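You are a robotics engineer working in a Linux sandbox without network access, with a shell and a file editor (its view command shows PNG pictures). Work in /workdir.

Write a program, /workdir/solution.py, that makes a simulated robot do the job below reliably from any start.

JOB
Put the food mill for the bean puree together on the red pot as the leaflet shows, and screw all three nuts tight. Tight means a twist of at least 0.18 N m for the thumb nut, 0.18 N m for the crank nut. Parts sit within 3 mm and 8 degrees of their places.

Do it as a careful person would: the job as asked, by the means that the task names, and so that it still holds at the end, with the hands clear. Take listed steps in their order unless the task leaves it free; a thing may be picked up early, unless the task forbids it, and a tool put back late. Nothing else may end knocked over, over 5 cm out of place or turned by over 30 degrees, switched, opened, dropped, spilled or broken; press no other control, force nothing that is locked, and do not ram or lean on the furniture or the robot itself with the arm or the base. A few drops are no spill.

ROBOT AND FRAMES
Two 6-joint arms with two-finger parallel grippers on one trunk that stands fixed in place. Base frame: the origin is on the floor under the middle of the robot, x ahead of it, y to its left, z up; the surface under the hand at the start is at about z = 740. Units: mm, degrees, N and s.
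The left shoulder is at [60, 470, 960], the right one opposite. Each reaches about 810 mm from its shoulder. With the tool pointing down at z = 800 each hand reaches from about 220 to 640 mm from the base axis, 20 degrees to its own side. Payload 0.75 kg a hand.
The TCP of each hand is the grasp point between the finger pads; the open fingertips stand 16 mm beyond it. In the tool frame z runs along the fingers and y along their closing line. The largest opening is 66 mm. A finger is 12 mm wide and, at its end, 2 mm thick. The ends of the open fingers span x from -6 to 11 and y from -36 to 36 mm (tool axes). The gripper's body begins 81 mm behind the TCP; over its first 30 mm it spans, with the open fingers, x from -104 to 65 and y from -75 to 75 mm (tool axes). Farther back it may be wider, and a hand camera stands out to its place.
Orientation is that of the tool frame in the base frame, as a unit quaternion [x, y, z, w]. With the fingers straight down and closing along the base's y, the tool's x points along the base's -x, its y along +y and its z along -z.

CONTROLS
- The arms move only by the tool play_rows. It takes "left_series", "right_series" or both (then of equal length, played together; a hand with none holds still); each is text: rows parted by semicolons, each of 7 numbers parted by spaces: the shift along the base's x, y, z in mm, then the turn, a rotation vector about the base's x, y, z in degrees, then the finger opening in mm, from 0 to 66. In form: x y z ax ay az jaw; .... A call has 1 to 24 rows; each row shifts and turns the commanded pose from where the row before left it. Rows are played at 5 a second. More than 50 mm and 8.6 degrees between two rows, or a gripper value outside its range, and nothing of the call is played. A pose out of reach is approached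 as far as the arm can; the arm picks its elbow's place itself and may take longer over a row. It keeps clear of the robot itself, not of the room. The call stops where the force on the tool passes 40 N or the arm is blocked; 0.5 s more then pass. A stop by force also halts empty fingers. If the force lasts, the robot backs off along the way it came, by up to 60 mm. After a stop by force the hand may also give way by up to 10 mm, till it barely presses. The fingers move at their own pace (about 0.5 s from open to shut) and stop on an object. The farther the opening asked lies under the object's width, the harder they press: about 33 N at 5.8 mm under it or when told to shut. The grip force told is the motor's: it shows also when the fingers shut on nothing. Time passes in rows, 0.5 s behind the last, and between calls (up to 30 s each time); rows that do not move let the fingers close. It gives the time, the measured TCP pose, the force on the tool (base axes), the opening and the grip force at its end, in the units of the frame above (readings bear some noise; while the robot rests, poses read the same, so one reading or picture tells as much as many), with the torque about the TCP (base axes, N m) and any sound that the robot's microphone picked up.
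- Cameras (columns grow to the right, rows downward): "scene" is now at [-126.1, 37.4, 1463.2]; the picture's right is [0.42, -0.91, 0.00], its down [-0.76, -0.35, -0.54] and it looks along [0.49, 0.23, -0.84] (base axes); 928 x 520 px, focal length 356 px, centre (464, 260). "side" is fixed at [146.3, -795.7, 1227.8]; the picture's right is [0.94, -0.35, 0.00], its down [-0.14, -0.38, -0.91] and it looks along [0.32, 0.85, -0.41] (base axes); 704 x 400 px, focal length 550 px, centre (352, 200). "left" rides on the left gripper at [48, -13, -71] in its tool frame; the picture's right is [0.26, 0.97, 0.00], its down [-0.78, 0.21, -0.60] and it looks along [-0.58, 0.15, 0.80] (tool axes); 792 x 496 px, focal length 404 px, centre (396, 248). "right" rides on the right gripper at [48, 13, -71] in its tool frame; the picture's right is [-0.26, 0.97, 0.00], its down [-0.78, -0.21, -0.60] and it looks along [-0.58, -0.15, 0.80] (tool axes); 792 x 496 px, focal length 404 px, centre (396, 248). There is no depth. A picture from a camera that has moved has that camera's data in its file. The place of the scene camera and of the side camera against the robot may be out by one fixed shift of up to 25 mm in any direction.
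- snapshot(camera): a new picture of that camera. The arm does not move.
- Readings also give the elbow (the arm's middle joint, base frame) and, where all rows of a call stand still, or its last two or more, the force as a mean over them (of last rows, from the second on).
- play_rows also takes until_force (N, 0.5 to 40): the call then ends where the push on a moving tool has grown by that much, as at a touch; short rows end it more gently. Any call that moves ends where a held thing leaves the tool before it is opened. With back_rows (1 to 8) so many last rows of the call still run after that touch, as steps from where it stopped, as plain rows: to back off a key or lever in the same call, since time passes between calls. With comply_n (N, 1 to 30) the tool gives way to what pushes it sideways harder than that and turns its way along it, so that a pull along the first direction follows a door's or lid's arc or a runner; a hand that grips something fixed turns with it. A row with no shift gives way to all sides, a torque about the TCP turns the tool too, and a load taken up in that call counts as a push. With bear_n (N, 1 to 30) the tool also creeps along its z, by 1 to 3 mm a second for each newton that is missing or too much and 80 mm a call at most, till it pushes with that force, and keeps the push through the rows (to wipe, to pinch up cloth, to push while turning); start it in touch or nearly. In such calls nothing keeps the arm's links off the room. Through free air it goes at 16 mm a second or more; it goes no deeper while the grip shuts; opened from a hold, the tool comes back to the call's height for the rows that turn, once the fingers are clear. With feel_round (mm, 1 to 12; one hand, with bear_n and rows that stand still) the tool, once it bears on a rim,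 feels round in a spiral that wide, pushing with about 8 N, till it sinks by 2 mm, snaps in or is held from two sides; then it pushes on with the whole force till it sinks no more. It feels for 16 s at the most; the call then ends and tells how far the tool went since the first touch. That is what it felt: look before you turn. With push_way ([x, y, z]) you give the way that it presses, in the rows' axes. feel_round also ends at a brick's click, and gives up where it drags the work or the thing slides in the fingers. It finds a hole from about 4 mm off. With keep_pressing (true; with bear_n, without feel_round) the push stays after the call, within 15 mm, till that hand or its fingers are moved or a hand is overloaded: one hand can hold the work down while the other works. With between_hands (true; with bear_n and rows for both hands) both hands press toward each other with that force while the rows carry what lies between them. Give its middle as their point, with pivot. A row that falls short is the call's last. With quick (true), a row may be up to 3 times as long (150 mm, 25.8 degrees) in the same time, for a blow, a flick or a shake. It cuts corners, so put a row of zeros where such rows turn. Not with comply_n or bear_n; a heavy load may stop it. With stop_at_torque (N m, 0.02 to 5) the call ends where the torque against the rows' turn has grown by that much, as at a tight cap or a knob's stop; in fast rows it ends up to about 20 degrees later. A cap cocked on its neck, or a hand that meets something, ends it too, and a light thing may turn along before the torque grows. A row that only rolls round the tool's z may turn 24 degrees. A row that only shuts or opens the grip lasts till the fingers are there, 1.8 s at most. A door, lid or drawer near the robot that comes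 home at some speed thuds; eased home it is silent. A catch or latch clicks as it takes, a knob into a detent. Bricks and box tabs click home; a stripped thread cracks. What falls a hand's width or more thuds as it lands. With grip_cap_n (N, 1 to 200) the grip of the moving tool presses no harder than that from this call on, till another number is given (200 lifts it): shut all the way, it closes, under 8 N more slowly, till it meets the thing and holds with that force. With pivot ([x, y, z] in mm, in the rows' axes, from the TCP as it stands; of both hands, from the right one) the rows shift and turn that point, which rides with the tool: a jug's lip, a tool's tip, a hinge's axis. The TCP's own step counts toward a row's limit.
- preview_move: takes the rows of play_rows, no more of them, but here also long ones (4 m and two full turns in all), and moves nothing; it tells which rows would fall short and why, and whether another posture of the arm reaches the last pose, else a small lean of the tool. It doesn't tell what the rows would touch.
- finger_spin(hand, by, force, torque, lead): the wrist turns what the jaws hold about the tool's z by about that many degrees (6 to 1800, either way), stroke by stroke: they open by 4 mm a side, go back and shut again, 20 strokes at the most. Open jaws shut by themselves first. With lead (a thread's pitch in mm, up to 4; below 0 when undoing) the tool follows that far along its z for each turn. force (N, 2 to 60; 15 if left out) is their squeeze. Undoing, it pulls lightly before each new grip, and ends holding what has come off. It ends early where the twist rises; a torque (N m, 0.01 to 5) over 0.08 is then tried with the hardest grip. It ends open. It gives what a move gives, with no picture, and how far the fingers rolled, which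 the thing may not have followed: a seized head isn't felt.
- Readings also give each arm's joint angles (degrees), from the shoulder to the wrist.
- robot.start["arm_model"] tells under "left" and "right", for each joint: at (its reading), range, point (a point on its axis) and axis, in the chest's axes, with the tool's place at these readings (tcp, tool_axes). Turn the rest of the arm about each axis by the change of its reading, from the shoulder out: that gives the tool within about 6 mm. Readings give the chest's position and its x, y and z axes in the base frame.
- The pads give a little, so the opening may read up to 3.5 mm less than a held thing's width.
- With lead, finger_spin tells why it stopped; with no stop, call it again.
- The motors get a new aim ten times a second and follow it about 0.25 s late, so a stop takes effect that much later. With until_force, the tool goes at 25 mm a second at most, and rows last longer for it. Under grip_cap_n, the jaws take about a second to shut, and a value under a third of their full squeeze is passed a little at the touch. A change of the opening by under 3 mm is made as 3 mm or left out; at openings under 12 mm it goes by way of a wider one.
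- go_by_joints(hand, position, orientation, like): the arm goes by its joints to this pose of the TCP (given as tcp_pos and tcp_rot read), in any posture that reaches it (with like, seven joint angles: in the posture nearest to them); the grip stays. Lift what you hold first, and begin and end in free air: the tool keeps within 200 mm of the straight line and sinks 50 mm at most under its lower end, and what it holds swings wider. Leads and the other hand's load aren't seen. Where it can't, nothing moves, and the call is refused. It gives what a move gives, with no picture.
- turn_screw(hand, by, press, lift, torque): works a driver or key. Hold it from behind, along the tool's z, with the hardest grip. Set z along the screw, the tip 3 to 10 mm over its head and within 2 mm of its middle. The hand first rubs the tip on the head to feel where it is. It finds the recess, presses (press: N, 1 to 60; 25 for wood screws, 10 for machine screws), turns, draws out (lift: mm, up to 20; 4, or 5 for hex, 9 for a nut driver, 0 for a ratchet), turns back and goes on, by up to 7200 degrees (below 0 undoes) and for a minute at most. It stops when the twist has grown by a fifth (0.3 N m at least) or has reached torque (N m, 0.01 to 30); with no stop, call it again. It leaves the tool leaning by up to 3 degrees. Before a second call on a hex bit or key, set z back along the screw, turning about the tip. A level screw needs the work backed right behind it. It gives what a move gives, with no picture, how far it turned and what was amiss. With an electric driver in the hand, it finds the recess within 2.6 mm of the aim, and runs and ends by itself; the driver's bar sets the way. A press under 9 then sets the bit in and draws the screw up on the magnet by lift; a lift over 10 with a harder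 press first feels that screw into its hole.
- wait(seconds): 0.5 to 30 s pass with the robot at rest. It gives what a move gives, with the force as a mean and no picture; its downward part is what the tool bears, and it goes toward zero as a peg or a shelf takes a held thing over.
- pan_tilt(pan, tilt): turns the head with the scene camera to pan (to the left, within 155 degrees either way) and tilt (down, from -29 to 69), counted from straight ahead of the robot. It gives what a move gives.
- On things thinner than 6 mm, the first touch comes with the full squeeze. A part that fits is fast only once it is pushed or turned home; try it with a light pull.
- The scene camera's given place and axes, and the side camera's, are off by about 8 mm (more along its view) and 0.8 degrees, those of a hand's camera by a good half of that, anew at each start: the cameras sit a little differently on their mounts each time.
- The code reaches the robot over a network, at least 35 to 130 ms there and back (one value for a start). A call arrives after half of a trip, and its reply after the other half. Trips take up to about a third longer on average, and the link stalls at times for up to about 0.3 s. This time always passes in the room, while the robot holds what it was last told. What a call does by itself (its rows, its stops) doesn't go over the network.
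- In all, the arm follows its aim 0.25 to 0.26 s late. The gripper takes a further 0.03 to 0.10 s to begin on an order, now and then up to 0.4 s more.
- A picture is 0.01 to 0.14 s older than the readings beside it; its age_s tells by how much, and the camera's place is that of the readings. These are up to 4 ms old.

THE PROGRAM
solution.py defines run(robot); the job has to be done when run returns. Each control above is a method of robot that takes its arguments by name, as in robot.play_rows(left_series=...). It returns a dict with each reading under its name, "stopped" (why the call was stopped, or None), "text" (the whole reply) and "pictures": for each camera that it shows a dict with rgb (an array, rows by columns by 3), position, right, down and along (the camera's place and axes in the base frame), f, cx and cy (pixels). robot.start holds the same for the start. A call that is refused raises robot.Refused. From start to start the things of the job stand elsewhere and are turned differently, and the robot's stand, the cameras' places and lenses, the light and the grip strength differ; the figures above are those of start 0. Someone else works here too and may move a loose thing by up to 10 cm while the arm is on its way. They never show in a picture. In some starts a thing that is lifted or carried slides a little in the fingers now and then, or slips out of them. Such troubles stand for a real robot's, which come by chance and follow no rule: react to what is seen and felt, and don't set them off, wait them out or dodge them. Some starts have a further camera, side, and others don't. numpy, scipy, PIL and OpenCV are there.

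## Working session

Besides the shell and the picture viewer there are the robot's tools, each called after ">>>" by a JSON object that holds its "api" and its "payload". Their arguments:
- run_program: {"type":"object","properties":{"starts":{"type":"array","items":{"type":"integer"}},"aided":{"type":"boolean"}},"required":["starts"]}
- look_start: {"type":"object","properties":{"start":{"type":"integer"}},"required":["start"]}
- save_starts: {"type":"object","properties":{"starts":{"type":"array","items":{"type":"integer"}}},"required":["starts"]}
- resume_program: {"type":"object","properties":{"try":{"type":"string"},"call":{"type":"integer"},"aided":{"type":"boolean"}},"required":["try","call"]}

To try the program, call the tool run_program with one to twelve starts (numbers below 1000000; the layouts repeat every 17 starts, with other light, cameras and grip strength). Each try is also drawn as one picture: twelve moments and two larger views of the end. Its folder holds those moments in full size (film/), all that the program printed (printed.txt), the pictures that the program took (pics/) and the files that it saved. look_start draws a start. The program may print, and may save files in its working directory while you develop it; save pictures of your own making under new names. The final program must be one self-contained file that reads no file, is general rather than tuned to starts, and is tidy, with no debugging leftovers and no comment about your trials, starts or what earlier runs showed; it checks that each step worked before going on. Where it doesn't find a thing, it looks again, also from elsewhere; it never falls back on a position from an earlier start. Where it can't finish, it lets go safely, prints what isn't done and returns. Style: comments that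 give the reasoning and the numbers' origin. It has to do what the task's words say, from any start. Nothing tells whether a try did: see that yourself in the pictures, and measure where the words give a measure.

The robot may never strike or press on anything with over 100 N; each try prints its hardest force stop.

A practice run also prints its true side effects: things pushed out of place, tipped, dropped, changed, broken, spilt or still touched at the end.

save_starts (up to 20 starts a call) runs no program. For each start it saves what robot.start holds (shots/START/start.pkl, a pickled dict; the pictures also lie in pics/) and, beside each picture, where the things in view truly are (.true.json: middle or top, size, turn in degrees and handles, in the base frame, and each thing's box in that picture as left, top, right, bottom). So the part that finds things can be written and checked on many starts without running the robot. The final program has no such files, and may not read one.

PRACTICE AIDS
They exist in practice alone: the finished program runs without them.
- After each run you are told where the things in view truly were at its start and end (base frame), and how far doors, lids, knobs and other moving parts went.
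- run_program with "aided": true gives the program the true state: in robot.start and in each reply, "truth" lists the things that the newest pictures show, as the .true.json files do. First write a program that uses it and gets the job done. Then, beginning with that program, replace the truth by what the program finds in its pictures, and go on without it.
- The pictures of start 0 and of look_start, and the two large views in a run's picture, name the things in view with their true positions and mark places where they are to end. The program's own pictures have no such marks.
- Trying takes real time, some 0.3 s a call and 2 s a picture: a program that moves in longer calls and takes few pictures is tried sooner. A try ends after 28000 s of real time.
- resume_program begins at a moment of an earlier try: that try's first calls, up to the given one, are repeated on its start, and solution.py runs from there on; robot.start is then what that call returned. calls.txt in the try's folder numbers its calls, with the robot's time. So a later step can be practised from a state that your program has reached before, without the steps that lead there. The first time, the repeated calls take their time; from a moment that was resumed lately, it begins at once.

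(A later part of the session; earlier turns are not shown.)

```bash
cd /workdir; cat src/h_plan.py
```

```text
# ----------------------------------------------------------------------------------------
# Choosing grasps and places: what is in reach, and what keeps the hand clear.
# ----------------------------------------------------------------------------------------

DOWN = pose(turn=(0, 180, 0))
FORK = np.array([3., 0, 2])     # where the knob lies between the fingers, in the tool's frame
REACH = 588.            # shoulder to wrist; the arm is straight at 606, and soft just before


def level(T):
    """The tool pose T, set straight down."""
    return righted(T @ DOWN) @ DOWN


def within_reach(chain, T):
    """The tool pose T, drawn in toward the shoulder as far as it has to be."""
    wrist = T[:3, 3] - chain.hand * T[:3, 2] - chain.shoulder
    farthest = np.sqrt(max((REACH + 6) ** 2 - wrist[2] ** 2, 0))
    return shifted(T, -heading(bearing(wrist)) * max(norm(wrist[:2]) - farthest, 0))


@functools.lru_cache(maxsize=None)
def hand_points(opening):
    """Points on the outside of the gripper, in the tool's frame."""
    points = []
    for depth in np.arange(0, 97, 6.):          # the fingers widen from the tips to their slides
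        back, front = max(-1.8 - .36 * depth, -25), 7.8 + .21 * depth if depth < 45 else 32
        points += [(x, side * (opening / 2 + y), FINGERTIP - depth)
                   for x in np.linspace(back, front, 2 + int(depth / 18)) for side in (1, -1)
                   for y in (0, min(2.5 + .43 * depth, 31))]
    points += [(x, y, -81) for x in np.linspace(-104, 65, 13) for y in np.linspace(-75, 75, 11)]
    points += [(x, y, -58) for x in (40, 53, 66) for y in (-28, -14, 0, 14, 28)]       # camera
    points += [(*(60 * heading(a))[:2], z) for a in range(0, 360, 45) for z in (-140, -210)]
    return np.array(points)


def bodies_at(part, T):
    """The part's rings (x, y, inner radius, outer radius, top) in the base frame."""
    rings = part.bodies.copy()
    tops = carried(T, rings[:, [0, 1, 4]])
    rings[:, :2], rings[:, 4] = tops[:, :2], tops[:, 2]
    return rings


def gap_between(these, those):
    """The least distance between two sets of rings in plan view."""
    apart = np.hypot(these[:, :1] - those[:, 0], these[:, 1:2] - those[:, 1])
    return float((apart - these[:, 3:4] - those[:, 3]).min())


class Room:
    """What a hand must keep clear of. Hands come from above, so everything counts as solid
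    from its top down."""

    def __init__(self, world, things, reserved=(), spare=0.):
        """`reserved` are further rings that have to stay free. Plans for later keep `spare` mm
        in hand, since things will then be measured a little differently."""
        self.world, self.spare = world, spare
        stands = [(*chain.shoulder[:2], 0, 75, 1000) for chain in world.chains.values()]
        self.rings = np.vstack([stands, *reserved] + [bodies_at(t.part, t.T) for t in things])

    def gaps(self, T, opening):
        """The hand's distance from each ring and from the platform. The robot itself keeps off
        that as if the fingers were wide open."""
        points, rings = carried(T, hand_points(round(opening))), self.rings
        rings = rings[np.linalg.norm(rings[:, :2] - T[:2, 3], axis=1) < rings[:, 3] + 260]
        radius = np.hypot(points[:, :1] - rings[:, 0], points[:, 1:2] - rings[:, 1])
        aside = np.maximum(np.maximum(rings[:, 2] - radius, radius - rings[:, 3]), 0)
        above = np.maximum(points[:, 2:] - rings[:, 4], 0)
        widest = carried(T, hand_points(round(Arm.OPEN)))
        platform = np.hypot(*np.maximum(widest[:, ::2] - PLATFORM, 0).T).min()
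        return np.r_[np.hypot(aside, above).min(0), platform]

    def gap_round(self, part, T):
        """How far the part, standing at T, is from the others in plan view."""
        own = bodies_at(part, T)
        return min(gap_between(own, self.rings), (own[:, 0] - own[:, 3]).min() - PLATFORM[0])

    def cost(self, hand, T, opening, least_gap=5.):
        """How awkward the tool pose is; infinite if it is out of reach or too tight."""
        chain = self.world.chains[hand]
        if chain.stretch(T) >= REACH - 2 * self.spare:
            return np.inf
        q = self.world.joints_for(hand, T)
        play = np.minimum(q - chain.limits[:, 0], chain.limits[:, 1] - q)
        if q[4] < 14 or abs(q[3]) > 140 or np.any(play < (8, 3, 8, 8, 8, 8)):
            return np.inf
        gaps = self.gaps(T, opening)
        if gaps.min() < least_gap + self.spare:
            return np.inf
        return (float(np.sum(np.maximum(24 - gaps, 0) ** 2)) / 20 + (abs(q[3]) + abs(q[5])) / 40
                + max(25 - q[4], 0) / 2 + max(chain.stretch(T) - 540, 0) / 10)


class Grasp:
    """A tool pose `G` in a part's frame: turned by `yaw`, tilted about the closing line so as
    to reach farther, and leaning across it so as to keep clear of something."""

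    def __init__(self, grip, yaw, tilt=0., lean=0.):
        self.grip, self.yaw, self.tilt, self.lean = grip, yaw, tilt, lean
        R = upright((0, 0, 0), yaw) @ pose(turn=(0, -tilt, 0)) @ pose(turn=(lean, 0, 0)) @ DOWN
        corners = [(x, y * (grip.opening / 2 + 2.5), FINGERTIP)
                   for x in (-1.8, 7.8) for y in (1, -1)]
        lowest = carried(R, corners)[:, 2].min()
        self.G = shifted(R, grip.place - np.r_[carried(R, grip.pad)[:2], lowest])
        self.cost = abs(tilt) / 3 + abs(lean)

    @property
    def held(self):
        """The part's pose in the tool's frame: the flat pads square it up when they close."""
        return inv(Grasp(self.grip, self.yaw, self.tilt).G)


@functools.lru_cache(maxsize=None)
def grasps(part, for_fitting):
    """Parts are fitted with the tool upright; they are only carried over with a tilt."""
    found = []
    for grip in part.grips:
        if grip.for_fitting or not for_fitting:
            tilts = (0,) if for_fitting else (0, 10, 20, 28, 35, -10, -20, -28)
            leans = (0, 8, -8) if part in (BAR, CRANK) and grip.for_fitting else (0,)
            found += [Grasp(grip, yaw, tilt, lean)
                      for tilt in tilts for yaw in grip.yaws for lean in leans]
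    return found


def turns(part):
    """The turns about its axis after which the part is the same as before."""
    return range(0, 360, part.period or 15)


def best_turn(room, part, seat, held, opening, rolls=(-180, 180)):
    """The cost and the pose of the part for the handiest way to lay it on its seat, with the
    wrist's roll within the given range."""
    chain, choices = room.world.chains['left'], []
    for turn in turns(part):
        T = seat @ upright((0, 0, 0), turn)
        handy = rolls[0] < chain.sense * chain.joints(T @ inv(held))[5] < rolls[1]
        choices.append((room.cost('left', T @ inv(held), opening, 0) if handy else np.inf, T))
    return min(choices, key=lambda choice: choice[0])


def crank_side(world, T):
    """Of the two ways along the bar of a mill at T, the one toward the right shoulder."""
    toward = bearing(world.chains['right'].shoulder - T[:3, 3])
    return toward + wrap(yaw_of(T) - toward, 180)


def mill_at(world, T):
    """The rings of the whole mill on a pot at T."""
    T = upright(T[:3, 3], crank_side(world, T))
    parts = [(BOWL, 0), (PADDLE, 0), (CRANK, 0), (THUMB_NUT, STUD), (THUMB_NUT, -STUD)]
    return np.vstack([bodies_at(POT, T)] + [bodies_at(part, T @ pose((x, 0, SEAT[part])))
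                                            for part, x in parts])


def fork_round_knob(room, crank):
    """The cost and the pose for the right hand to reach in from the side, its camera on top
    and its fingers either side of the crank's knob. The left hand needs the room above."""
    knob, choices = carried(crank, (KNOB, 0, 37)), []
    for aside in range(-45, 46, 5):
        for pitch in (15, 20):
            R = (upright((0, 0, 0), yaw_of(crank) + 180 + aside) @ pose(turn=(0, 90 + pitch, 0))
                 @ upright((0, 0, 0), 180))
            T = shifted(R, knob - carried(R, FORK))
            choices.append((room.cost('right', T, 30, 2) + abs(aside) / 6 + pitch / 5, T))
    return min(choices, key=lambda choice: choice[0])


def fitting_grasp(room, part, T, seat):
    """The left hand's best grasp of the part at T for laying it on its seat, or None."""
    best, least = None, np.inf
    for grasp in grasps(part, True):
        cost = grasp.cost + room.cost('left', T @ grasp.G, grasp.grip.opening)
        if cost < least and part.period and seat is not None:
            cost += best_turn(room, part, seat, grasp.held, grasp.grip.opening)[0]
        if cost < least:
            best, least = grasp, cost
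    return best


def carrying_grasps(room, hand, part, T):
    """The hand's possible grasps of the part at T: the best for each grip and tilt."""
    best = {}
    for grasp in grasps(part, False):
        key = (id(grasp.grip), grasp.tilt)
        cost = grasp.cost + room.cost(hand, T @ grasp.G, grasp.grip.opening)
        if cost < best.get(key, (np.inf,))[0]:
            best[key] = (cost, grasp)
    return sorted(best.values(), key=lambda choice: choice[0])


UPRIGHT, TILTED, RIGHT_HAND = 0, 1, 2           # a part's ways to be taken, the handiest first


def can_take(room, way, part, T, seat=None):
    if way == UPRIGHT:
        return fitting_grasp(room, part, T, seat) is not None
    return any(room.cost('left' if way == TILTED else 'right', T @ grasp.G, grasp.grip.opening)
               < np.inf for grasp in grasps(part, False))


def plan_carry(room, hand, part, T, spots, suits):
    """A grasp at T and a pose on one of the (ranked) spots that `suits`, or None."""
    choices, best, least = carrying_grasps(room, hand, part, T), None, np.inf
    shoulder = room.world.chains[hand].shoulder
    for spot_cost, spot in spots:
        # The part turns with the arm's waist, and the wrist can add to that.
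        swing = bearing(spot - shoulder) - bearing(T[:3, 3] - shoulder)
        for grasp_cost, grasp in choices:
            for turn in (0, 25, -25, 50, -50, 90, -90):
                if spot_cost + grasp_cost >= least:
                    break
                there = upright(spot, yaw_of(T) + swing + turn)
                there = there @ pose(-grasp.grip.place * (1, 1, 0))
                if room.gap_round(part, there) < 10:
                    continue
                cost = spot_cost + grasp_cost + room.cost(hand, there @ grasp.G, grasp.grip.opening)
                if cost < least and suits(there):
                    best, least = (grasp, there), cost
                    break
    return best
```

```bash
cd /workdir; cat src/i_hands.py
```

```text
# ----------------------------------------------------------------------------------------
# Keeping track of the things with the cameras.
# ----------------------------------------------------------------------------------------

# How well a pose is known before a picture is taken: mm along x, y, z, then degrees.
JUST_FOUND = (30, 30, .2, .1, .1, 7)
JUST_SET_DOWN = (2.5, 2.5, .2, .1, .1, 4)
NUDGED = (9, 9, 2, .5, .5, 8)
ASKEW = (4, 4, 5, 5, 5, 8)
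JUST_GRIPPED = (1.2, .3, .8, .7, 2, 1)
SLID_IN_GRIP = (5, 1, 5, 4, 9, 5)
NEAR_FIT = np.diag([1, 1, 1, .1, .1, 2.])       # the covariance for fitting once more

GOOD_FIT = 0.42         # share of an outline on edges: 0.5 to 0.9 if true, 0.2 by chance
GOOD_FIND = 0.12        # that share times the Finder's score, which is 0.3 or more if true
EXPECTED = 0.35         # stands in for the Finder's score where a thing is thought to be

# Convex hulls round a finger, its root and its slide, in the tool's frame with y from the pad.
FINGER_HULLS = (
    [(7.8, 0, 16.2), (-1.8, 0, 16.2), (7.8, 2.5, 16.2), (-24, 6, -45), (-24, 29, -45),
     (20.5, 29, -45), (20.5, 4, -45)],
    [(18, 3, -28), (18, 24, -26), (31, 4, -46), (31, 32, -46), (-24, 6, -45), (-24, 32, -45)],
    [(x, y, z) for x, z in ((-24, -46), (15, -52), (15, -62)) for y in (0, 38)])


class Watch:
    def __init__(self, robot):
        self.robot, self.world = robot, World(robot.start)
        self.left, self.right = (Arm(robot, self.world, hand) for hand in ('left', 'right'))
        self.standing = []                      # the Things on the table and in the mill
        self.mill = []                          # of these, the pot and what is seated on it
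        self.held = {'left': None, 'right': None}
        self.fingers = {hand: self.world.assume(Thing(None, hand), np.eye(4), [.1] * 6)
                        for hand in self.held}
        self.refuted = []                       # where a close look didn't bear out a find
        self.head_view = self.table_top = None

    def room(self, *without, reserved=(), spare=0.):
        things = [thing for thing in self.standing if thing not in without]
        return Room(self.world, things, reserved, spare)

    def loose(self, part):
        return [thing for thing in self.standing if thing.part is part and thing not in self.mill]

    def missing(self):
        known = [thing.part for thing in [*self.standing, *self.held.values()] if thing]
        return [part for part in MARKS
                for _ in range((2 if part is THUMB_NUT else 1) - known.count(part))]

    def on_table(self, rings):
        """Whether they stand on it, with 15 mm to spare for what the head camera may be out."""
        return all(cv2.pointPolygonTest(self.table_top, (x, y), True) > min(radius, 70) + 15
                   for x, y, _, radius, _ in rings)

    def stand(self, part, T, sigma, rise=0.):
        self.standing.append(self.world.assume(Thing(part, rise=rise), righted(T), sigma))
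        return self.standing[-1]

    def look(self, arm):
        """A hand camera's picture, with the fingers marked as covering it."""
        view, fingers = arm.look(), self.fingers[arm.hand]
        for thing in list(self.world.things):
            if thing not in (*self.standing, *self.held.values(), *self.fingers.values()):
                self.world.forget(thing)
        if arm.width > 60 and len(fingers.fits) < 6:            # they tell where the camera sits
            fit = Fit(view, finger_shape(arm.width), *self.world.expect(view, fingers))
            if fit.support > GOOD_FIT:
                self.world.learn(fingers, fit)
        for hull in FINGER_HULLS:
            for side in (1, -1):
                points = (np.array(hull) + (0, arm.width / 2, 0)) * (1, side, 1)
                view.block(carried(inv(self.world.mount(arm.hand)), points), 3)
        return view

    def covering(self, view, thing):
        """The other things that may hide some of this one, as the camera sees them."""
        if thing.hand:
            return []
        others = [other for other in self.standing
                  if other is not thing and norm(other.place - thing.place) < 300]
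        others += [self.held[view.camera]] if self.held.get(view.camera) else []
        return [(other.part.shape, self.world.seen_from(view, other)) for other in others]

    def fit(self, view, thing):
        return Fit(view, thing.part.shape, *self.world.expect(view, thing),
                   self.covering(view, thing))

    def measure(self, view, thing, least_shown=0.12, fit=None):
        """Learn from the picture and tell True if it shows the thing about where it is thought
        to be. Tell False if it shows that the thing isn't there, None if it leaves that open."""
        fit = fit or self.fit(view, thing)
        trace(self, view, thing, fit, fit.support > GOOD_FIT and fit.shown > least_shown)
        if fit.support > GOOD_FIT and fit.shown > least_shown:
            self.world.learn(thing, fit)
            return True
        return False if fit.support < .28 and fit.shown > .3 else None

    def confirm(self, view, thing, sigma):
        """Measure the thing, and allow that it has moved by `sigma` if that fits clearly better."""
        fit = self.fit(view, thing)
        moved = self.world.suppose(Thing(thing.part, thing.hand, thing.rise), thing.T, sigma)
        other = Fit(view, thing.part.shape, *self.world.expect(view, moved),
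                    self.covering(view, thing))
        if other.support > max(fit.support + .07, GOOD_FIT + .04) and other.shown > .7 * fit.shown:
            note('  moved', thing.part.name, fit.support, other.support, change_between(fit.T, other.T))
            self.world.assume(thing, thing.T, sigma)
            fit = other
        return self.measure(view, thing, fit=fit)

    def measure_others(self, view, without):
        """Whatever else is in plain view helps to calibrate the arm."""
        for thing in self.standing:
            T = self.world.seen_from(view, thing)
            if (thing is not without and thing not in self.mill[2:] and thing.part is not LEAFLET
                    and 80 < T[2, 3] and norm(T[:3, 3]) < 420
                    and view.is_open(view.project(T[:3, 3]))):
                self.measure(view, thing, least_shown=0.6)

    def finder(self, view, without=None):
        finder = Finder(self.world, view)
        for thing in self.standing + (self.refuted if view is self.head_view else []):
            if thing is not without:
                finder.explain(thing.part, thing.T)
        return finder

    def fit_anew(self, view, part, T):
        """Fit the part to the picture near T, wherever the robot's calibration would put it."""
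        guess = self.world.suppose(Thing(part, rise=0.), righted(T), JUST_FOUND)
        (seen, covariance), others = self.world.expect(view, guess), self.covering(view, guess)
        covariance[:2] = covariance[:, :2] = 0
        covariance[[0, 1], [0, 1]] = 5. ** 2    # the step of the Finder's grid
        fit = Fit(view, part.shape, seen, covariance, others)
        if fit.support < .65:
            fit = max(fit, Fit(view, part.shape, fit.T, covariance, others), key=lambda f: f.support)
        if part in (POT, PADDLE) and fit.support > GOOD_FIT - .1:
            fit = Fit(view, part.shape, best_yaw(view, part, fit.T, others), NEAR_FIT, others)
        return fit

    def locate(self, view, finder, part, area, former=None):
        """Search the area for the part and tell its Thing, or None. That is the `former` one
        if it hasn't moved; otherwise the former is struck off."""
        self.standing = [thing for thing in self.standing if thing is not former]
        candidates = finder.search(part, area, None if part is LEAFLET else self.table_top)
        if former:
            candidates.insert(0, (EXPECTED, self.world.eye(view) @ self.fit(view, former).T))
        fit, most = None, GOOD_FIND
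        for score, T in candidates:
            if score > most:
                other = self.fit_anew(view, part, T)
                worth = score * other.support * min(1.5 * other.shown, 1)
                if other.support > GOOD_FIT + .06 and worth > most:
                    fit, most = other, worth
        if fit is None:
            return None
        thing = None
        if former:
            seen, covariance = self.world.expect(view, former)
            off = yaw_of(inv(seen) @ fit.T)
            same = fit.T @ upright((0, 0, 0), wrap(off, part.period or 1e-3) - off)
            change = change_between(seen, same)
            if change @ np.linalg.solve(covariance + np.eye(6), change) < 30:
                thing = former
                fit = Fit(view, part.shape, same, NEAR_FIT, self.covering(view, former))
                self.standing.append(former)
        thing = thing or self.stand(part, self.world.eye(view) @ fit.T, JUST_FOUND)
        trace(self, view, thing, fit, True)
        self.world.learn(thing, fit)
        if thing is not former: note('found', part.name, 'worth', most, thing.place, yaw_of(thing.T), former and former.place)
        return thing

    def find_missing(self, view):
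        if not self.missing():
            return
        finder = self.finder(view)
        for part in self.missing():
            thing = self.locate(view, finder, part, LEAFLET_AREA if part is LEAFLET else WORK_AREA)
            if thing:
                finder.explain(part, thing.T)

    def watch_table(self):
        """Check with the head camera that the loose things are still where they were, and search
        for those that aren't. What isn't found elsewhere is left for a close look to settle."""
        view = View('scene', self.robot.snapshot(camera='scene')['pictures']['scene'])
        self.head_view, self.table_top = view, Finder(self.world, view).table_top()
        for thing in list(self.standing):
            if thing.rise == 0 and thing not in self.mill and thing.part is not LEAFLET:
                fit = self.fit(view, thing)
                if fit.shown > .6 and fit.support < GOOD_FIT:
                    note('doubt', thing.part.name, fit.support, thing.place)
                    if not self.locate(view, self.finder(view, thing), thing.part, WORK_AREA, thing):
                        self.standing.append(thing)
                elif fit.support > GOOD_FIT and not thing.fits:
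                    self.world.learn(thing, fit)
        self.find_missing(view)


# ----------------------------------------------------------------------------------------
# Going about the table, picking things up and setting them down.
# ----------------------------------------------------------------------------------------

class Workbench(Watch):
    def __init__(self, robot):
        super().__init__(robot)
        self.taken_from = None                  # the pose that the held part had

    def lowest(self, arm, T):
        """Height of the lowest point of the hand and of what it holds, with the tool at T."""
        points, held = hand_points(round(arm.jaw)), self.held[arm.hand]
        if held:
            rings = held.part.bodies
            points = np.vstack([points] + [carried(held.T, rings[:, :3] * (1, 1, 0) + np.outer(
                rings[:, 3], heading(a))) for a in range(0, 360, 90)])
        return carried(T, points)[:, 2].min()

    def overhead(self, arm, T):
        """T, raised till hand and load pass over every part; the paddle is the tallest."""
        top = max([self.world.table + PADDLE.height] + [
            thing.place[2] + thing.part.height for thing in self.standing if thing.rise != 0])
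        return within_reach(arm.chain, shifted(T, UP * max(top + 22 - self.lowest(arm, T), 0)))

    def rise(self, arm, rest=0):
        """Straight up, out of whatever stands round the hand."""
        start, end = arm.tool, self.overhead(arm, arm.tool)
        height = end[2, 3] - start[2, 3]
        if height > 8:
            steps = np.unique(np.minimum(np.cumsum([3, 7, 14] + [24] * 12), height))
            arm.follow([self.world.joints_for(arm.hand, within_reach(
                arm.chain, shifted(start, UP * step))) for step in steps], rest)

    def travel(self, arm, T, speed=40.):
        """Up, over and down to T."""
        if norm((T - arm.tool)[:2, 3]) > 25 or norm(change_between(arm.tool, T)[3:]) > 20:
            self.rise(arm)
            over = self.overhead(arm, T)
            if over[2, 3] < T[2, 3] + 5:
                return arm.swing(T, speed)
            arm.swing(over, speed, rest=1)
        arm.glide(T, speed=20.)

    def park(self, arm):
        """Out of the other arm's way and out of the head camera's view of the table."""
        side = np.sign(arm.chain.shoulder[1])
        place = arm.chain.shoulder + 250 * heading(side * 35) + 30 * UP
        if norm(arm.tool[:3, 3] - place) > 30:
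            self.travel(arm, upright(place, side * 35) @ DOWN)

    def viewpoint(self, arm, tool, place, distance):
        """The tool, turned as in `tool`, where its camera sees `place` clear of the fingers."""
        slant = np.interp(distance, (240, 330), (25, 32)) * RAD    # large things need the middle
        direction = np.array([-np.sin(slant), 0, np.cos(slant)])
        spot = self.world.mount(arm.hand)[:3, 3] * (1, 0, 1) + distance * direction
        return self.overhead(arm, shifted(tool, place - carried(tool, spot)))

    def survey(self):
        """With both arms out of the way, the head camera sees the whole table."""
        self.park(self.left)
        self.park(self.right)
        if self.head_view is None:
            self.robot.pan_tilt(pan=14, tilt=52)                # at the middle of the work area
        self.watch_table()

    def sweep(self, part):
        """Search with the hands' cameras, which see what is hidden from the head."""
        for arm in (self.left, self.right):
            inward = -np.sign(arm.chain.shoulder[1])
            for radius, angle in ((230, 55), (230, 25), (230, -5), (400, 0), (400, 28), (400, 55)):
                if part in self.missing():
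                    place = arm.chain.shoulder + radius * heading(inward * angle) + 80 * UP
                    self.travel(arm, upright(place, inward * angle) @ pose(turn=(0, 15, 0)) @ DOWN)
                    self.find_missing(self.look(arm))
            self.park(arm)

    def require(self, part):
        """Look over the table, and tell the loose Thing of this kind that is handiest."""
        self.survey()
        if not self.loose(part):
            self.sweep(part)
        if not self.loose(part):
            raise Trouble('the %s is not found standing on the table' % part.name)
        return min(self.loose(part), key=lambda thing: (
            thing.rise == 0, norm(thing.place - self.left.chain.shoulder)))

    def inspect(self, arm, thing, tool):
        """Look at the thing from above with the tool turned as in `tool`. Tell its Thing, which
        is a new one if it has been moved, or None if it isn't near."""
        part = thing.part
        middle = carried(thing.T, np.r_[part.bodies[:, :2].mean(0), part.height / 2])
        self.park(self.right if arm is self.left else self.left)
        self.travel(arm, self.viewpoint(arm, tool, middle, 330 if part in (POT, BOWL, BAR) else 240))
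        view = self.look(arm)
        if thing.rise is None:                  # it lies in the mill, but not as it should
            if self.confirm(view, thing, ASKEW):
                return thing
            return self.standing.remove(thing)
        # Someone may have moved it by up to 100 mm.
        area = thing.place[:2] + np.array([[-125], [125]])
        found = self.locate(view, self.finder(view, thing), part, area, thing)
        if found is None:
            note('refuted', part.name, thing.place)
            return self.refuted.append(thing)
        self.measure_others(view, found)
        self.table_top = Finder(self.world, self.head_view).table_top()    # better calibrated now
        return found

    def reach_round(self, arm, thing, grasp):
        """Bring the open fingers down to the grasp, looking twice on the way. Tells whether the
        thing is there."""
        def above(height):
            return within_reach(arm.chain, shifted(thing.T @ grasp.G, UP * height))

        self.travel(arm, above(45))
        if not self.confirm(self.look(arm), thing, NUDGED):
            return False
        arm.jaw = grasp.grip.opening
        arm.glide(above(18), PAD, speed=10.)
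        arm.settle(above(18), PAD, within=1.6, tries=3)
        arm.glide(above(5), PAD)
        if self.measure(self.look(arm), thing) is False:
            return False
        arm.glide(above(0), PAD, speed=2.5, touching=True)
        arm.settle(above(0), PAD, within=1.2, tries=2)
        return True

    def close_in(self, arm, thing, grasp):
        """Shut the fingers on the thing. Tells the tool's offset from the grasp, or None, with
        the hand open and raised, if the thing isn't there."""
        if self.reach_round(arm, thing, grasp):
            offset = change_between(thing.T @ grasp.G, arm.tool)[:3] * (1, 0, 1)
            arm.grip(0)
            note('gripped', thing.part.name, arm.width, offset)
            if grasp.grip.agrees(arm.width):
                return offset
        self.withdraw(arm, grasp.grip.opening)
        self.world.assume(thing, thing.T, NUDGED)
        return None

    def withdraw(self, arm, opening):
        """Open no wider than there is room for, and go up."""
        arm.grip(opening)
        self.rise(arm)
        arm.jaw = arm.OPEN

    def pick(self, arm, thing, grasp):
        """Take the thing up. Tells False, with the hand empty, if it isn't where it was."""
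        offset = self.close_in(arm, thing, grasp)
        if offset is None:
            return False
        if thing.rise == 0:
            self.taken_from = thing.T
        self.standing.remove(thing)
        self.held[arm.hand] = self.world.assume(Thing(thing.part, arm.hand),
                                                shifted(grasp.held, -offset), JUST_GRIPPED)
        self.rise(arm, rest=2)
        self.check_grip(arm, self.look(arm))
        return True

    def holds(self, arm):
        held = self.held[arm.hand]
        return held is not None and any(grip.agrees(arm.width) for grip in held.part.grips)

    def check_grip(self, arm, view):
        """Measure how the part lies in the fingers now."""
        held = self.held[arm.hand]
        note('  in hand was', inv(held.T)[:3, 3], rotvec(inv(held.T @ DOWN)[:3, :3]))
        self.world.assume(held, held.T, JUST_GRIPPED)
        if not (self.holds(arm) and self.confirm(view, held, SLID_IN_GRIP)):
            raise Trouble('the %s is not seen in the fingers' % held.part.name)
        return held

    def let_go(self, arm, sigma, rise=0.):
        held, self.held[arm.hand] = self.held[arm.hand], None
        thing = self.stand(held.part, arm.tool @ held.T, sigma, rise)
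        self.withdraw(arm, arm.width + 18)
        return thing

    def set_down(self, arm, there, by_sight=True):
        """Put the held part on the table, pressing a little so that it surely stands."""
        held = self.held[arm.hand]
        self.travel(arm, shifted(there, UP * 20) @ inv(held.T), speed=30.)
        if by_sight:
            self.check_grip(arm, self.look(arm))
        arm.glide(shifted(there, UP * 6) @ inv(held.T), held.place)
        arm.glide(shifted(there, UP * -3.5) @ inv(held.T), held.place, speed=2., touching=True)
        note('set down', (arm.tool @ held.T - there)[2, 3])
        self.let_go(arm, JUST_SET_DOWN if by_sight else NUDGED)
```

```bash
cd /workdir; cat src/j_mill.py
```

```text
# ----------------------------------------------------------------------------------------
# Bringing each part into the left hand. Only that hand can stand upright over the mill, so
# what it can't take upright is first put down nearer to it, by either hand.
# ----------------------------------------------------------------------------------------

# From the left shoulder in plan view, how far away a part may stand to be taken in each way.
FARTHEST = {UPRIGHT: 565, TILTED: 680, RIGHT_HAND: np.inf}


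class Fetching(Workbench):
    def spots(self, room, thing, arm, way):
        """Free places on the table for this arm to put the thing, each with a cost, best first.
        The left arm keeps off the strip that the right one needs for handing over."""
        places = grid(*WORK_AREA, 14.).reshape(-1, 3) + self.world.table * UP
        left, right, far = (np.hypot(*(places - point)[:, :2].T) for point in (
            self.left.chain.shoulder, self.right.chain.shoulder, thing.place))
        rings, radius = room.rings, 60 if thing.part in (SIEVE, PADDLE) else 15
        gap = (np.hypot(places[:, :1] - rings[:, 0], places[:, 1:2] - rings[:, 1])
               - rings[:, 3]).min(1) - radius
        cost = np.maximum(50 - gap, 0) / 2 + np.maximum(left - FARTHEST[way] + 40, 0) / 8
        if arm is self.right:
            own, cost = right, cost + np.maximum(right - 540, 0) / 12 + far / 300
        else:
            own, cost = left, cost + np.maximum(800 - right, 0) / 12 + far / 80
        cost += np.maximum(280 - own, 0) / 4
        free = (gap > 10) & (own > 200) & (own < 730) & (left < FARTHEST[way])
        return [(cost[i], places[i]) for i in np.argsort(cost)
                if free[i] and self.on_table([(*places[i, :2], 0, radius, 0)])]

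    def plan_move(self, thing, options, without=(), reserved=(), seat=None):
        """The arm, the grasp and the new pose for putting the thing off the `reserved` rings.
        The first of the `options` that works is used: an arm, and how the thing is taken next."""
        room = self.room(thing, *without)
        later = self.room(thing, *without, reserved=reserved, spare=3.)
        for arm, way in options:
            def suits(there):
                return (self.on_table(bodies_at(thing.part, there))
                        and later.gap_round(thing.part, there) > 10
                        and can_take(later, way, thing.part, there, seat))

            carry = plan_carry(room, arm.hand, thing.part, thing.T,
                               self.spots(later, thing, arm, way), suits)
            if carry:
                return (arm, *carry)
        return None

    def plan(self, thing, seat, *without):
        """The same for a part that is due; the pose is None if it can go straight to its seat."""
        if thing.rise is None:                  # the hand goes where it went to lay it there
            without, seat = self.mill, None
        room = self.room(thing, *without)
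        grasp = fitting_grasp(room, thing.part, thing.T, seat)
        if grasp:
            return self.left, grasp, None
        options = [(self.left, UPRIGHT), (self.right, UPRIGHT)]
        if not can_take(room, TILTED, thing.part, thing.T):
            options.append((self.right, TILTED))
        return self.plan_move(thing, options, without, seat=seat)

    def take(self, thing, planner, plan):
        """Have a close look at the thing and plan anew. Then take it, and put it down again if
        the plan says so."""
        arm, grasp, _ = plan
        thing = self.inspect(arm, thing, thing.T @ grasp.G)
        plan = thing and planner(thing)
        note('plan', thing and thing.part.name, plan and (plan[0].hand, plan[1].yaw, plan[1].tilt, plan[1].lean, plan[2] is not None and plan[2][:2, 3].round()))
        if plan and plan[0] is arm and self.pick(arm, thing, plan[1]) and plan[2] is not None:
            self.set_down(arm, plan[2])

    def clear_away(self, thing, reserved):
        """Put the thing somewhere off the reserved rings. Tells False if there is no way."""
        def planner(thing):
            options = [(arm, way) for way in FARTHEST for arm in (self.left, self.right)]
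            return self.plan_move(thing, options, reserved=reserved)

        note('blocker', thing.part.name)
        plan = planner(thing)
        if plan:
            self.take(thing, planner, plan)
        return plan is not None

    def movable(self, without):
        """The other loose parts, the nearest first."""
        return sorted((thing for thing in self.standing if thing is not without
                       and thing.part.grips and thing not in self.mill),
                      key=lambda thing: norm(thing.place - without.place))

    def rake(self, bar):
        """Near the platform the hand has no room to straddle the bar. Reach behind it with both
        fingers, tilted away from the platform, and draw it out. Tells False if there is no way."""
        arm, side = self.left, np.sign(bar.T[0, 1])
        out = side * bar.T[:3, 1] * np.clip(PLATFORM[0] + 100 - bar.place[0], 25, 80)
        swept = np.vstack([bodies_at(BAR, shifted(bar.T, share * out)) for share in (.3, .7, 1)])
        for other in self.movable(bar):
            if gap_between(bodies_at(other.part, other.T), swept) < 10:
                return self.clear_away(other, swept + (0, 0, 0, 30, 0))
        behind, room = Grip((0, -side * 29, 3), Arm.OPEN, spare=0), self.room(bar)
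        costs = {grasp: grasp.cost + room.cost('left', bar.T @ grasp.G, Arm.OPEN) for grasp in (
            Grasp(behind, yaw, tilt) for yaw in (90, 270) for tilt in (15, 25, 35, -15, -25, -35))}
        grasp = min(costs, key=costs.get)
        note('plan', 'rake', out, grasp.yaw, grasp.tilt, costs[grasp])
        if costs[grasp] == np.inf or room.gap_round(BAR, shifted(bar.T, out)) < 5:
            return False
        if self.inspect(arm, bar, bar.T @ grasp.G) is bar and self.reach_round(arm, bar, grasp):
            start, gap = arm.tool, out / norm(out) * 8      # between the fingers and the bar
            arm.glide(shifted(start, out + gap), PAD, speed=4., touching=True)
            arm.glide(shifted(start, out + 3 * UP), PAD, touching=True)
            self.world.assume(bar, shifted(bar.T, out), NUDGED)
        self.withdraw(arm, Arm.OPEN)
        return True

    def make_room(self, thing, seat):
        """Move the loose part that is in the way of taking the thing or of handing it over;
        if no single one is, the nearest."""
        others = self.movable(thing)
        for other in others:
            plan = self.plan(thing, seat, other)
            if plan:
                places = [thing.place] + ([] if plan[2] is None else [plan[2][:3, 3]])
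                if self.clear_away(other, [(x, y, 0, 100, 0) for x, y, _ in places]):
                    return
        if thing.part is BAR and thing.place[0] < PLATFORM[0] + 90 and self.rake(thing):
            return
        for other in others:
            if (norm(other.place - thing.place) < 160
                    and self.clear_away(other, [(*thing.place[:2], 0, 160, 0)])):
                return
        raise Trouble('no way is found to take up the %s' % thing.part.name)

    def fetch(self, part, seat):
        """Get the part into the left hand, upright and turned so that it can go on the seat."""
        for _ in range(10):
            thing = self.require(part)
            plan = self.plan(thing, seat)
            if plan:
                self.take(thing, lambda thing: self.plan(thing, seat), plan)
            else:
                self.make_room(thing, seat)
            if self.held['left']:
                return
        raise Trouble('the %s could not be taken up' % part.name)


# ----------------------------------------------------------------------------------------
# Laying the parts on their seats.
# ----------------------------------------------------------------------------------------

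# For each part: what centres it, the height above its seat where it is clear of everything
# below, and the heights where it can catch on an edge. All follow from the parts' sizes.
FITS = {BOWL: (POT, 59, [12]), SIEVE: (BOWL, 98, [8]), PADDLE: (SIEVE, 95, [15.8]),
        BUSH: (PADDLE, 75, [61, 52.5]), BAR: (BOWL, 33, [22, 10]),
        THUMB_NUT: (BOWL, 23, [12]), CRANK: (PADDLE, 22, [15, 7.5]),
        CRANK_NUT: (PADDLE, 38, [12.5])}
ON_THREAD = {THUMB_NUT: 6.3, CRANK_NUT: 6.3}    # how high a nut rests before it is turned
COVERS = {PADDLE: SIEVE, BAR: BUSH}
SWIVEL = {BAR: .3, CRANK: 2.}   # degrees of turning to and fro for each mm of rubbing round

TOUCHED = (1.2, 1.2, .3, .5, .5, 1.5)           # the parts have 1 to 3 mm of play
PUSHED = (3, 3, .3, .5, .5, 4)
JUST_FITTED = (1.5, 1.5, 1.5, 1.5, 1.5, 2)


class Assembly(Fetching):
    def in_mill(self, part):
        return [thing for thing in self.mill if thing.part is part]

    def next_seat(self, part):
        """The pose that the part is to take, in the frame of the part that centres it."""
        rise = UP * (SEAT[part] - SEAT.get(FITS[part][0], 0))
        if part is THUMB_NUT:
            taken = [inv(self.in_mill(BOWL)[0].T) @ nut.T for nut in self.in_mill(THUMB_NUT)]
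            return pose(rise + (-STUD if taken and taken[0][0, 3] > 0 else STUD, 0, 0))
        if part is PADDLE:
            along = crank_side(self.world, self.in_mill(BOWL)[0].T)
            return upright(rise, along - yaw_of(self.in_mill(SIEVE)[0].T))
        return pose(rise)

    def on_carrier(self, part, seat):
        return self.in_mill(FITS[part][0])[0].T @ seat

    def measure_mill(self, view, sigma=None):
        """Measure the mill's parts. After a touch, `sigma` says how far the pot and the bowl may
        have gone; the rest rides on the bowl."""
        covered = [COVERS.get(thing.part) for thing in self.mill]
        answers, moved = [], np.eye(4)
        for thing in self.mill:
            before = thing.T
            if sigma:
                self.world.assume(thing, righted(moved @ thing.T),
                                  sigma if thing.part in (POT, BOWL) else TOUCHED)
            if thing.part not in covered:
                answers.append(self.measure(view, thing))
            if thing.part is BOWL:
                moved = thing.T @ inv(before)
        note('seen', answers)
        if False in answers and True not in answers:
            raise Trouble('the %s is not where it was' % self.mill[-1].part.name)

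    def view_mill(self, sigma):
        """Measure the mill from above, with the fingers open and empty. Tells the picture."""
        arm = self.left
        middle = self.mill[0].place + UP * max(SEAT.get(self.mill[-1].part, 0), 60)
        self.travel(arm, self.viewpoint(arm, level(arm.tool), middle, 260))
        view = self.look(arm)
        self.measure_mill(view, sigma)
        return view

    def goal(self, part, seat, height, aside=(0, 0, 0), swivel=0.):
        """The tool's pose that holds the part so high above its seat."""
        T = self.on_carrier(part, seat) @ upright(UP * height, swivel)
        return shifted(T, aside) @ inv(self.held['left'].T)

    def offset(self, part, seat):
        """Where the held part is in the frame of its seat."""
        return change_between(self.on_carrier(part, seat), self.left.tool @ self.held['left'].T)

    def approach(self, part, rolls):
        """Bring the held part to just above its close fit, and tell the seat."""
        arm, held, clear = self.left, self.held['left'], FITS[part][1]
        _, T = best_turn(self.room(), part, self.on_carrier(part, self.next_seat(part)), held.T,
                         arm.width + 14, rolls)
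        seat = inv(self.on_carrier(part, np.eye(4))) @ T
        # From a little behind, the camera sees past the held part to its seat.
        behind = self.goal(part, seat, 0)[:3, 0] * (12 + min(part.bodies[0, 3], 60))
        self.travel(arm, self.overhead(arm, self.goal(part, seat, clear + 20, behind)), speed=30.)
        self.sight(PUSHED if part is BOWL else None)
        arm.glide(within_reach(arm.chain, self.goal(part, seat, clear + 12)), held.place, speed=12.)
        self.sight()
        arm.settle(within_reach(arm.chain, self.goal(part, seat, clear + 12)), held.place, 1.5, 2)
        return seat

    def sight(self, sigma=None):
        """One picture shows both the held part and the mill, whatever the arm's errors are."""
        view = self.look(self.left)
        self.check_grip(self.left, view)
        self.measure_mill(view, sigma)

    def line_up(self, part, seat, sigma):
        arm, held, height = self.left, self.held['left'], FITS[part][2][0] + 5
        arm.glide(self.goal(part, seat, height), held.place, speed=8.)
        self.sight(sigma)
        arm.settle(self.goal(part, seat, height), held.place, within=0.7, tries=3)
        note('lined up', self.offset(part, seat))

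    def push(self, part, seat, height):
        """Aim the part at that height, and tell whether it gets within 3.5 mm of it. If it is
        caught, rub it round in widening circles; the arm then presses with about 2 N a mm."""
        arm = self.left
        arm.glide(self.goal(part, seat, height), self.held['left'].place, speed=2.5, touching=True)
        for radius in (2., 3.5, None):
            note('pushed to', height, self.offset(part, seat))
            if self.offset(part, seat)[2] < max(height, 0) + 3.5:
                return True
            if radius:
                sizes = radius * np.minimum(np.r_[1:13, 0] / 4, 1)
                arm.follow([self.world.joints_for('left', self.goal(
                    part, seat, height, size * heading(60 * i),
                    size * SWIVEL.get(part, 0) * np.sin(0.8 * i))) for i, size in enumerate(sizes)],
                    2, touching=True)
        return False

    def insert(self, part, rolls=(-180, 180)):
        """Fetch the part and lower it on to its seat, or a nut on to its thread."""
        self.fetch(part, self.on_carrier(part, self.next_seat(part)))
        arm, seat, rest = self.left, self.approach(part, rolls), ON_THREAD.get(part, 0.)
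        heights = [catch - 7 for catch in FITS[part][2] if catch - 7 > rest + 3] + [rest - 3]
        for attempt in range(4):
            self.line_up(part, seat, TOUCHED if attempt else None)
            if all(self.push(part, seat, height) for height in heights):
                # The hand may have come down while the part slid up in the fingers.
                self.check_grip(arm, self.look(arm))
                offset = self.offset(part, seat)
                note('inserted', offset)
                if offset[2] < rest + 3.2 and norm(offset[3:5]) < 3.5:
                    return
        raise Trouble('the %s does not go on to its seat' % part.name)

    def admit(self, thing):
        """Count the thing as part of the mill if a look from above shows it on its seat. The
        limits are the job's 3 mm with 1 mm for measuring, and half of its 8 degrees."""
        part = thing.part
        if not self.confirm(self.view_mill(TOUCHED), thing, ASKEW):
            note('not seen on its seat', part.name)
            return False
        D = inv(self.on_carrier(part, self.next_seat(part))) @ thing.T
        note('placed', part.name, D[:3, 3], lean_of(D), wrap(yaw_of(D), part.period or 1e-3))
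        if (norm(D[:2, 3]) > 4 or D[2, 3] > ON_THREAD.get(part, 0) + 4 or lean_of(D) > 4
                or abs(wrap(yaw_of(D), part.period or 1e-3)) > 8):
            return False
        thing.rise = None if part in ON_THREAD else SEAT[part]
        self.mill.append(thing)
        return True

    def put_on(self, part):
        self.insert(part)
        if not self.admit(self.let_go(self.left, JUST_FITTED, None)):
            raise Trouble('the %s is not seen lying on its seat' % part.name)
```

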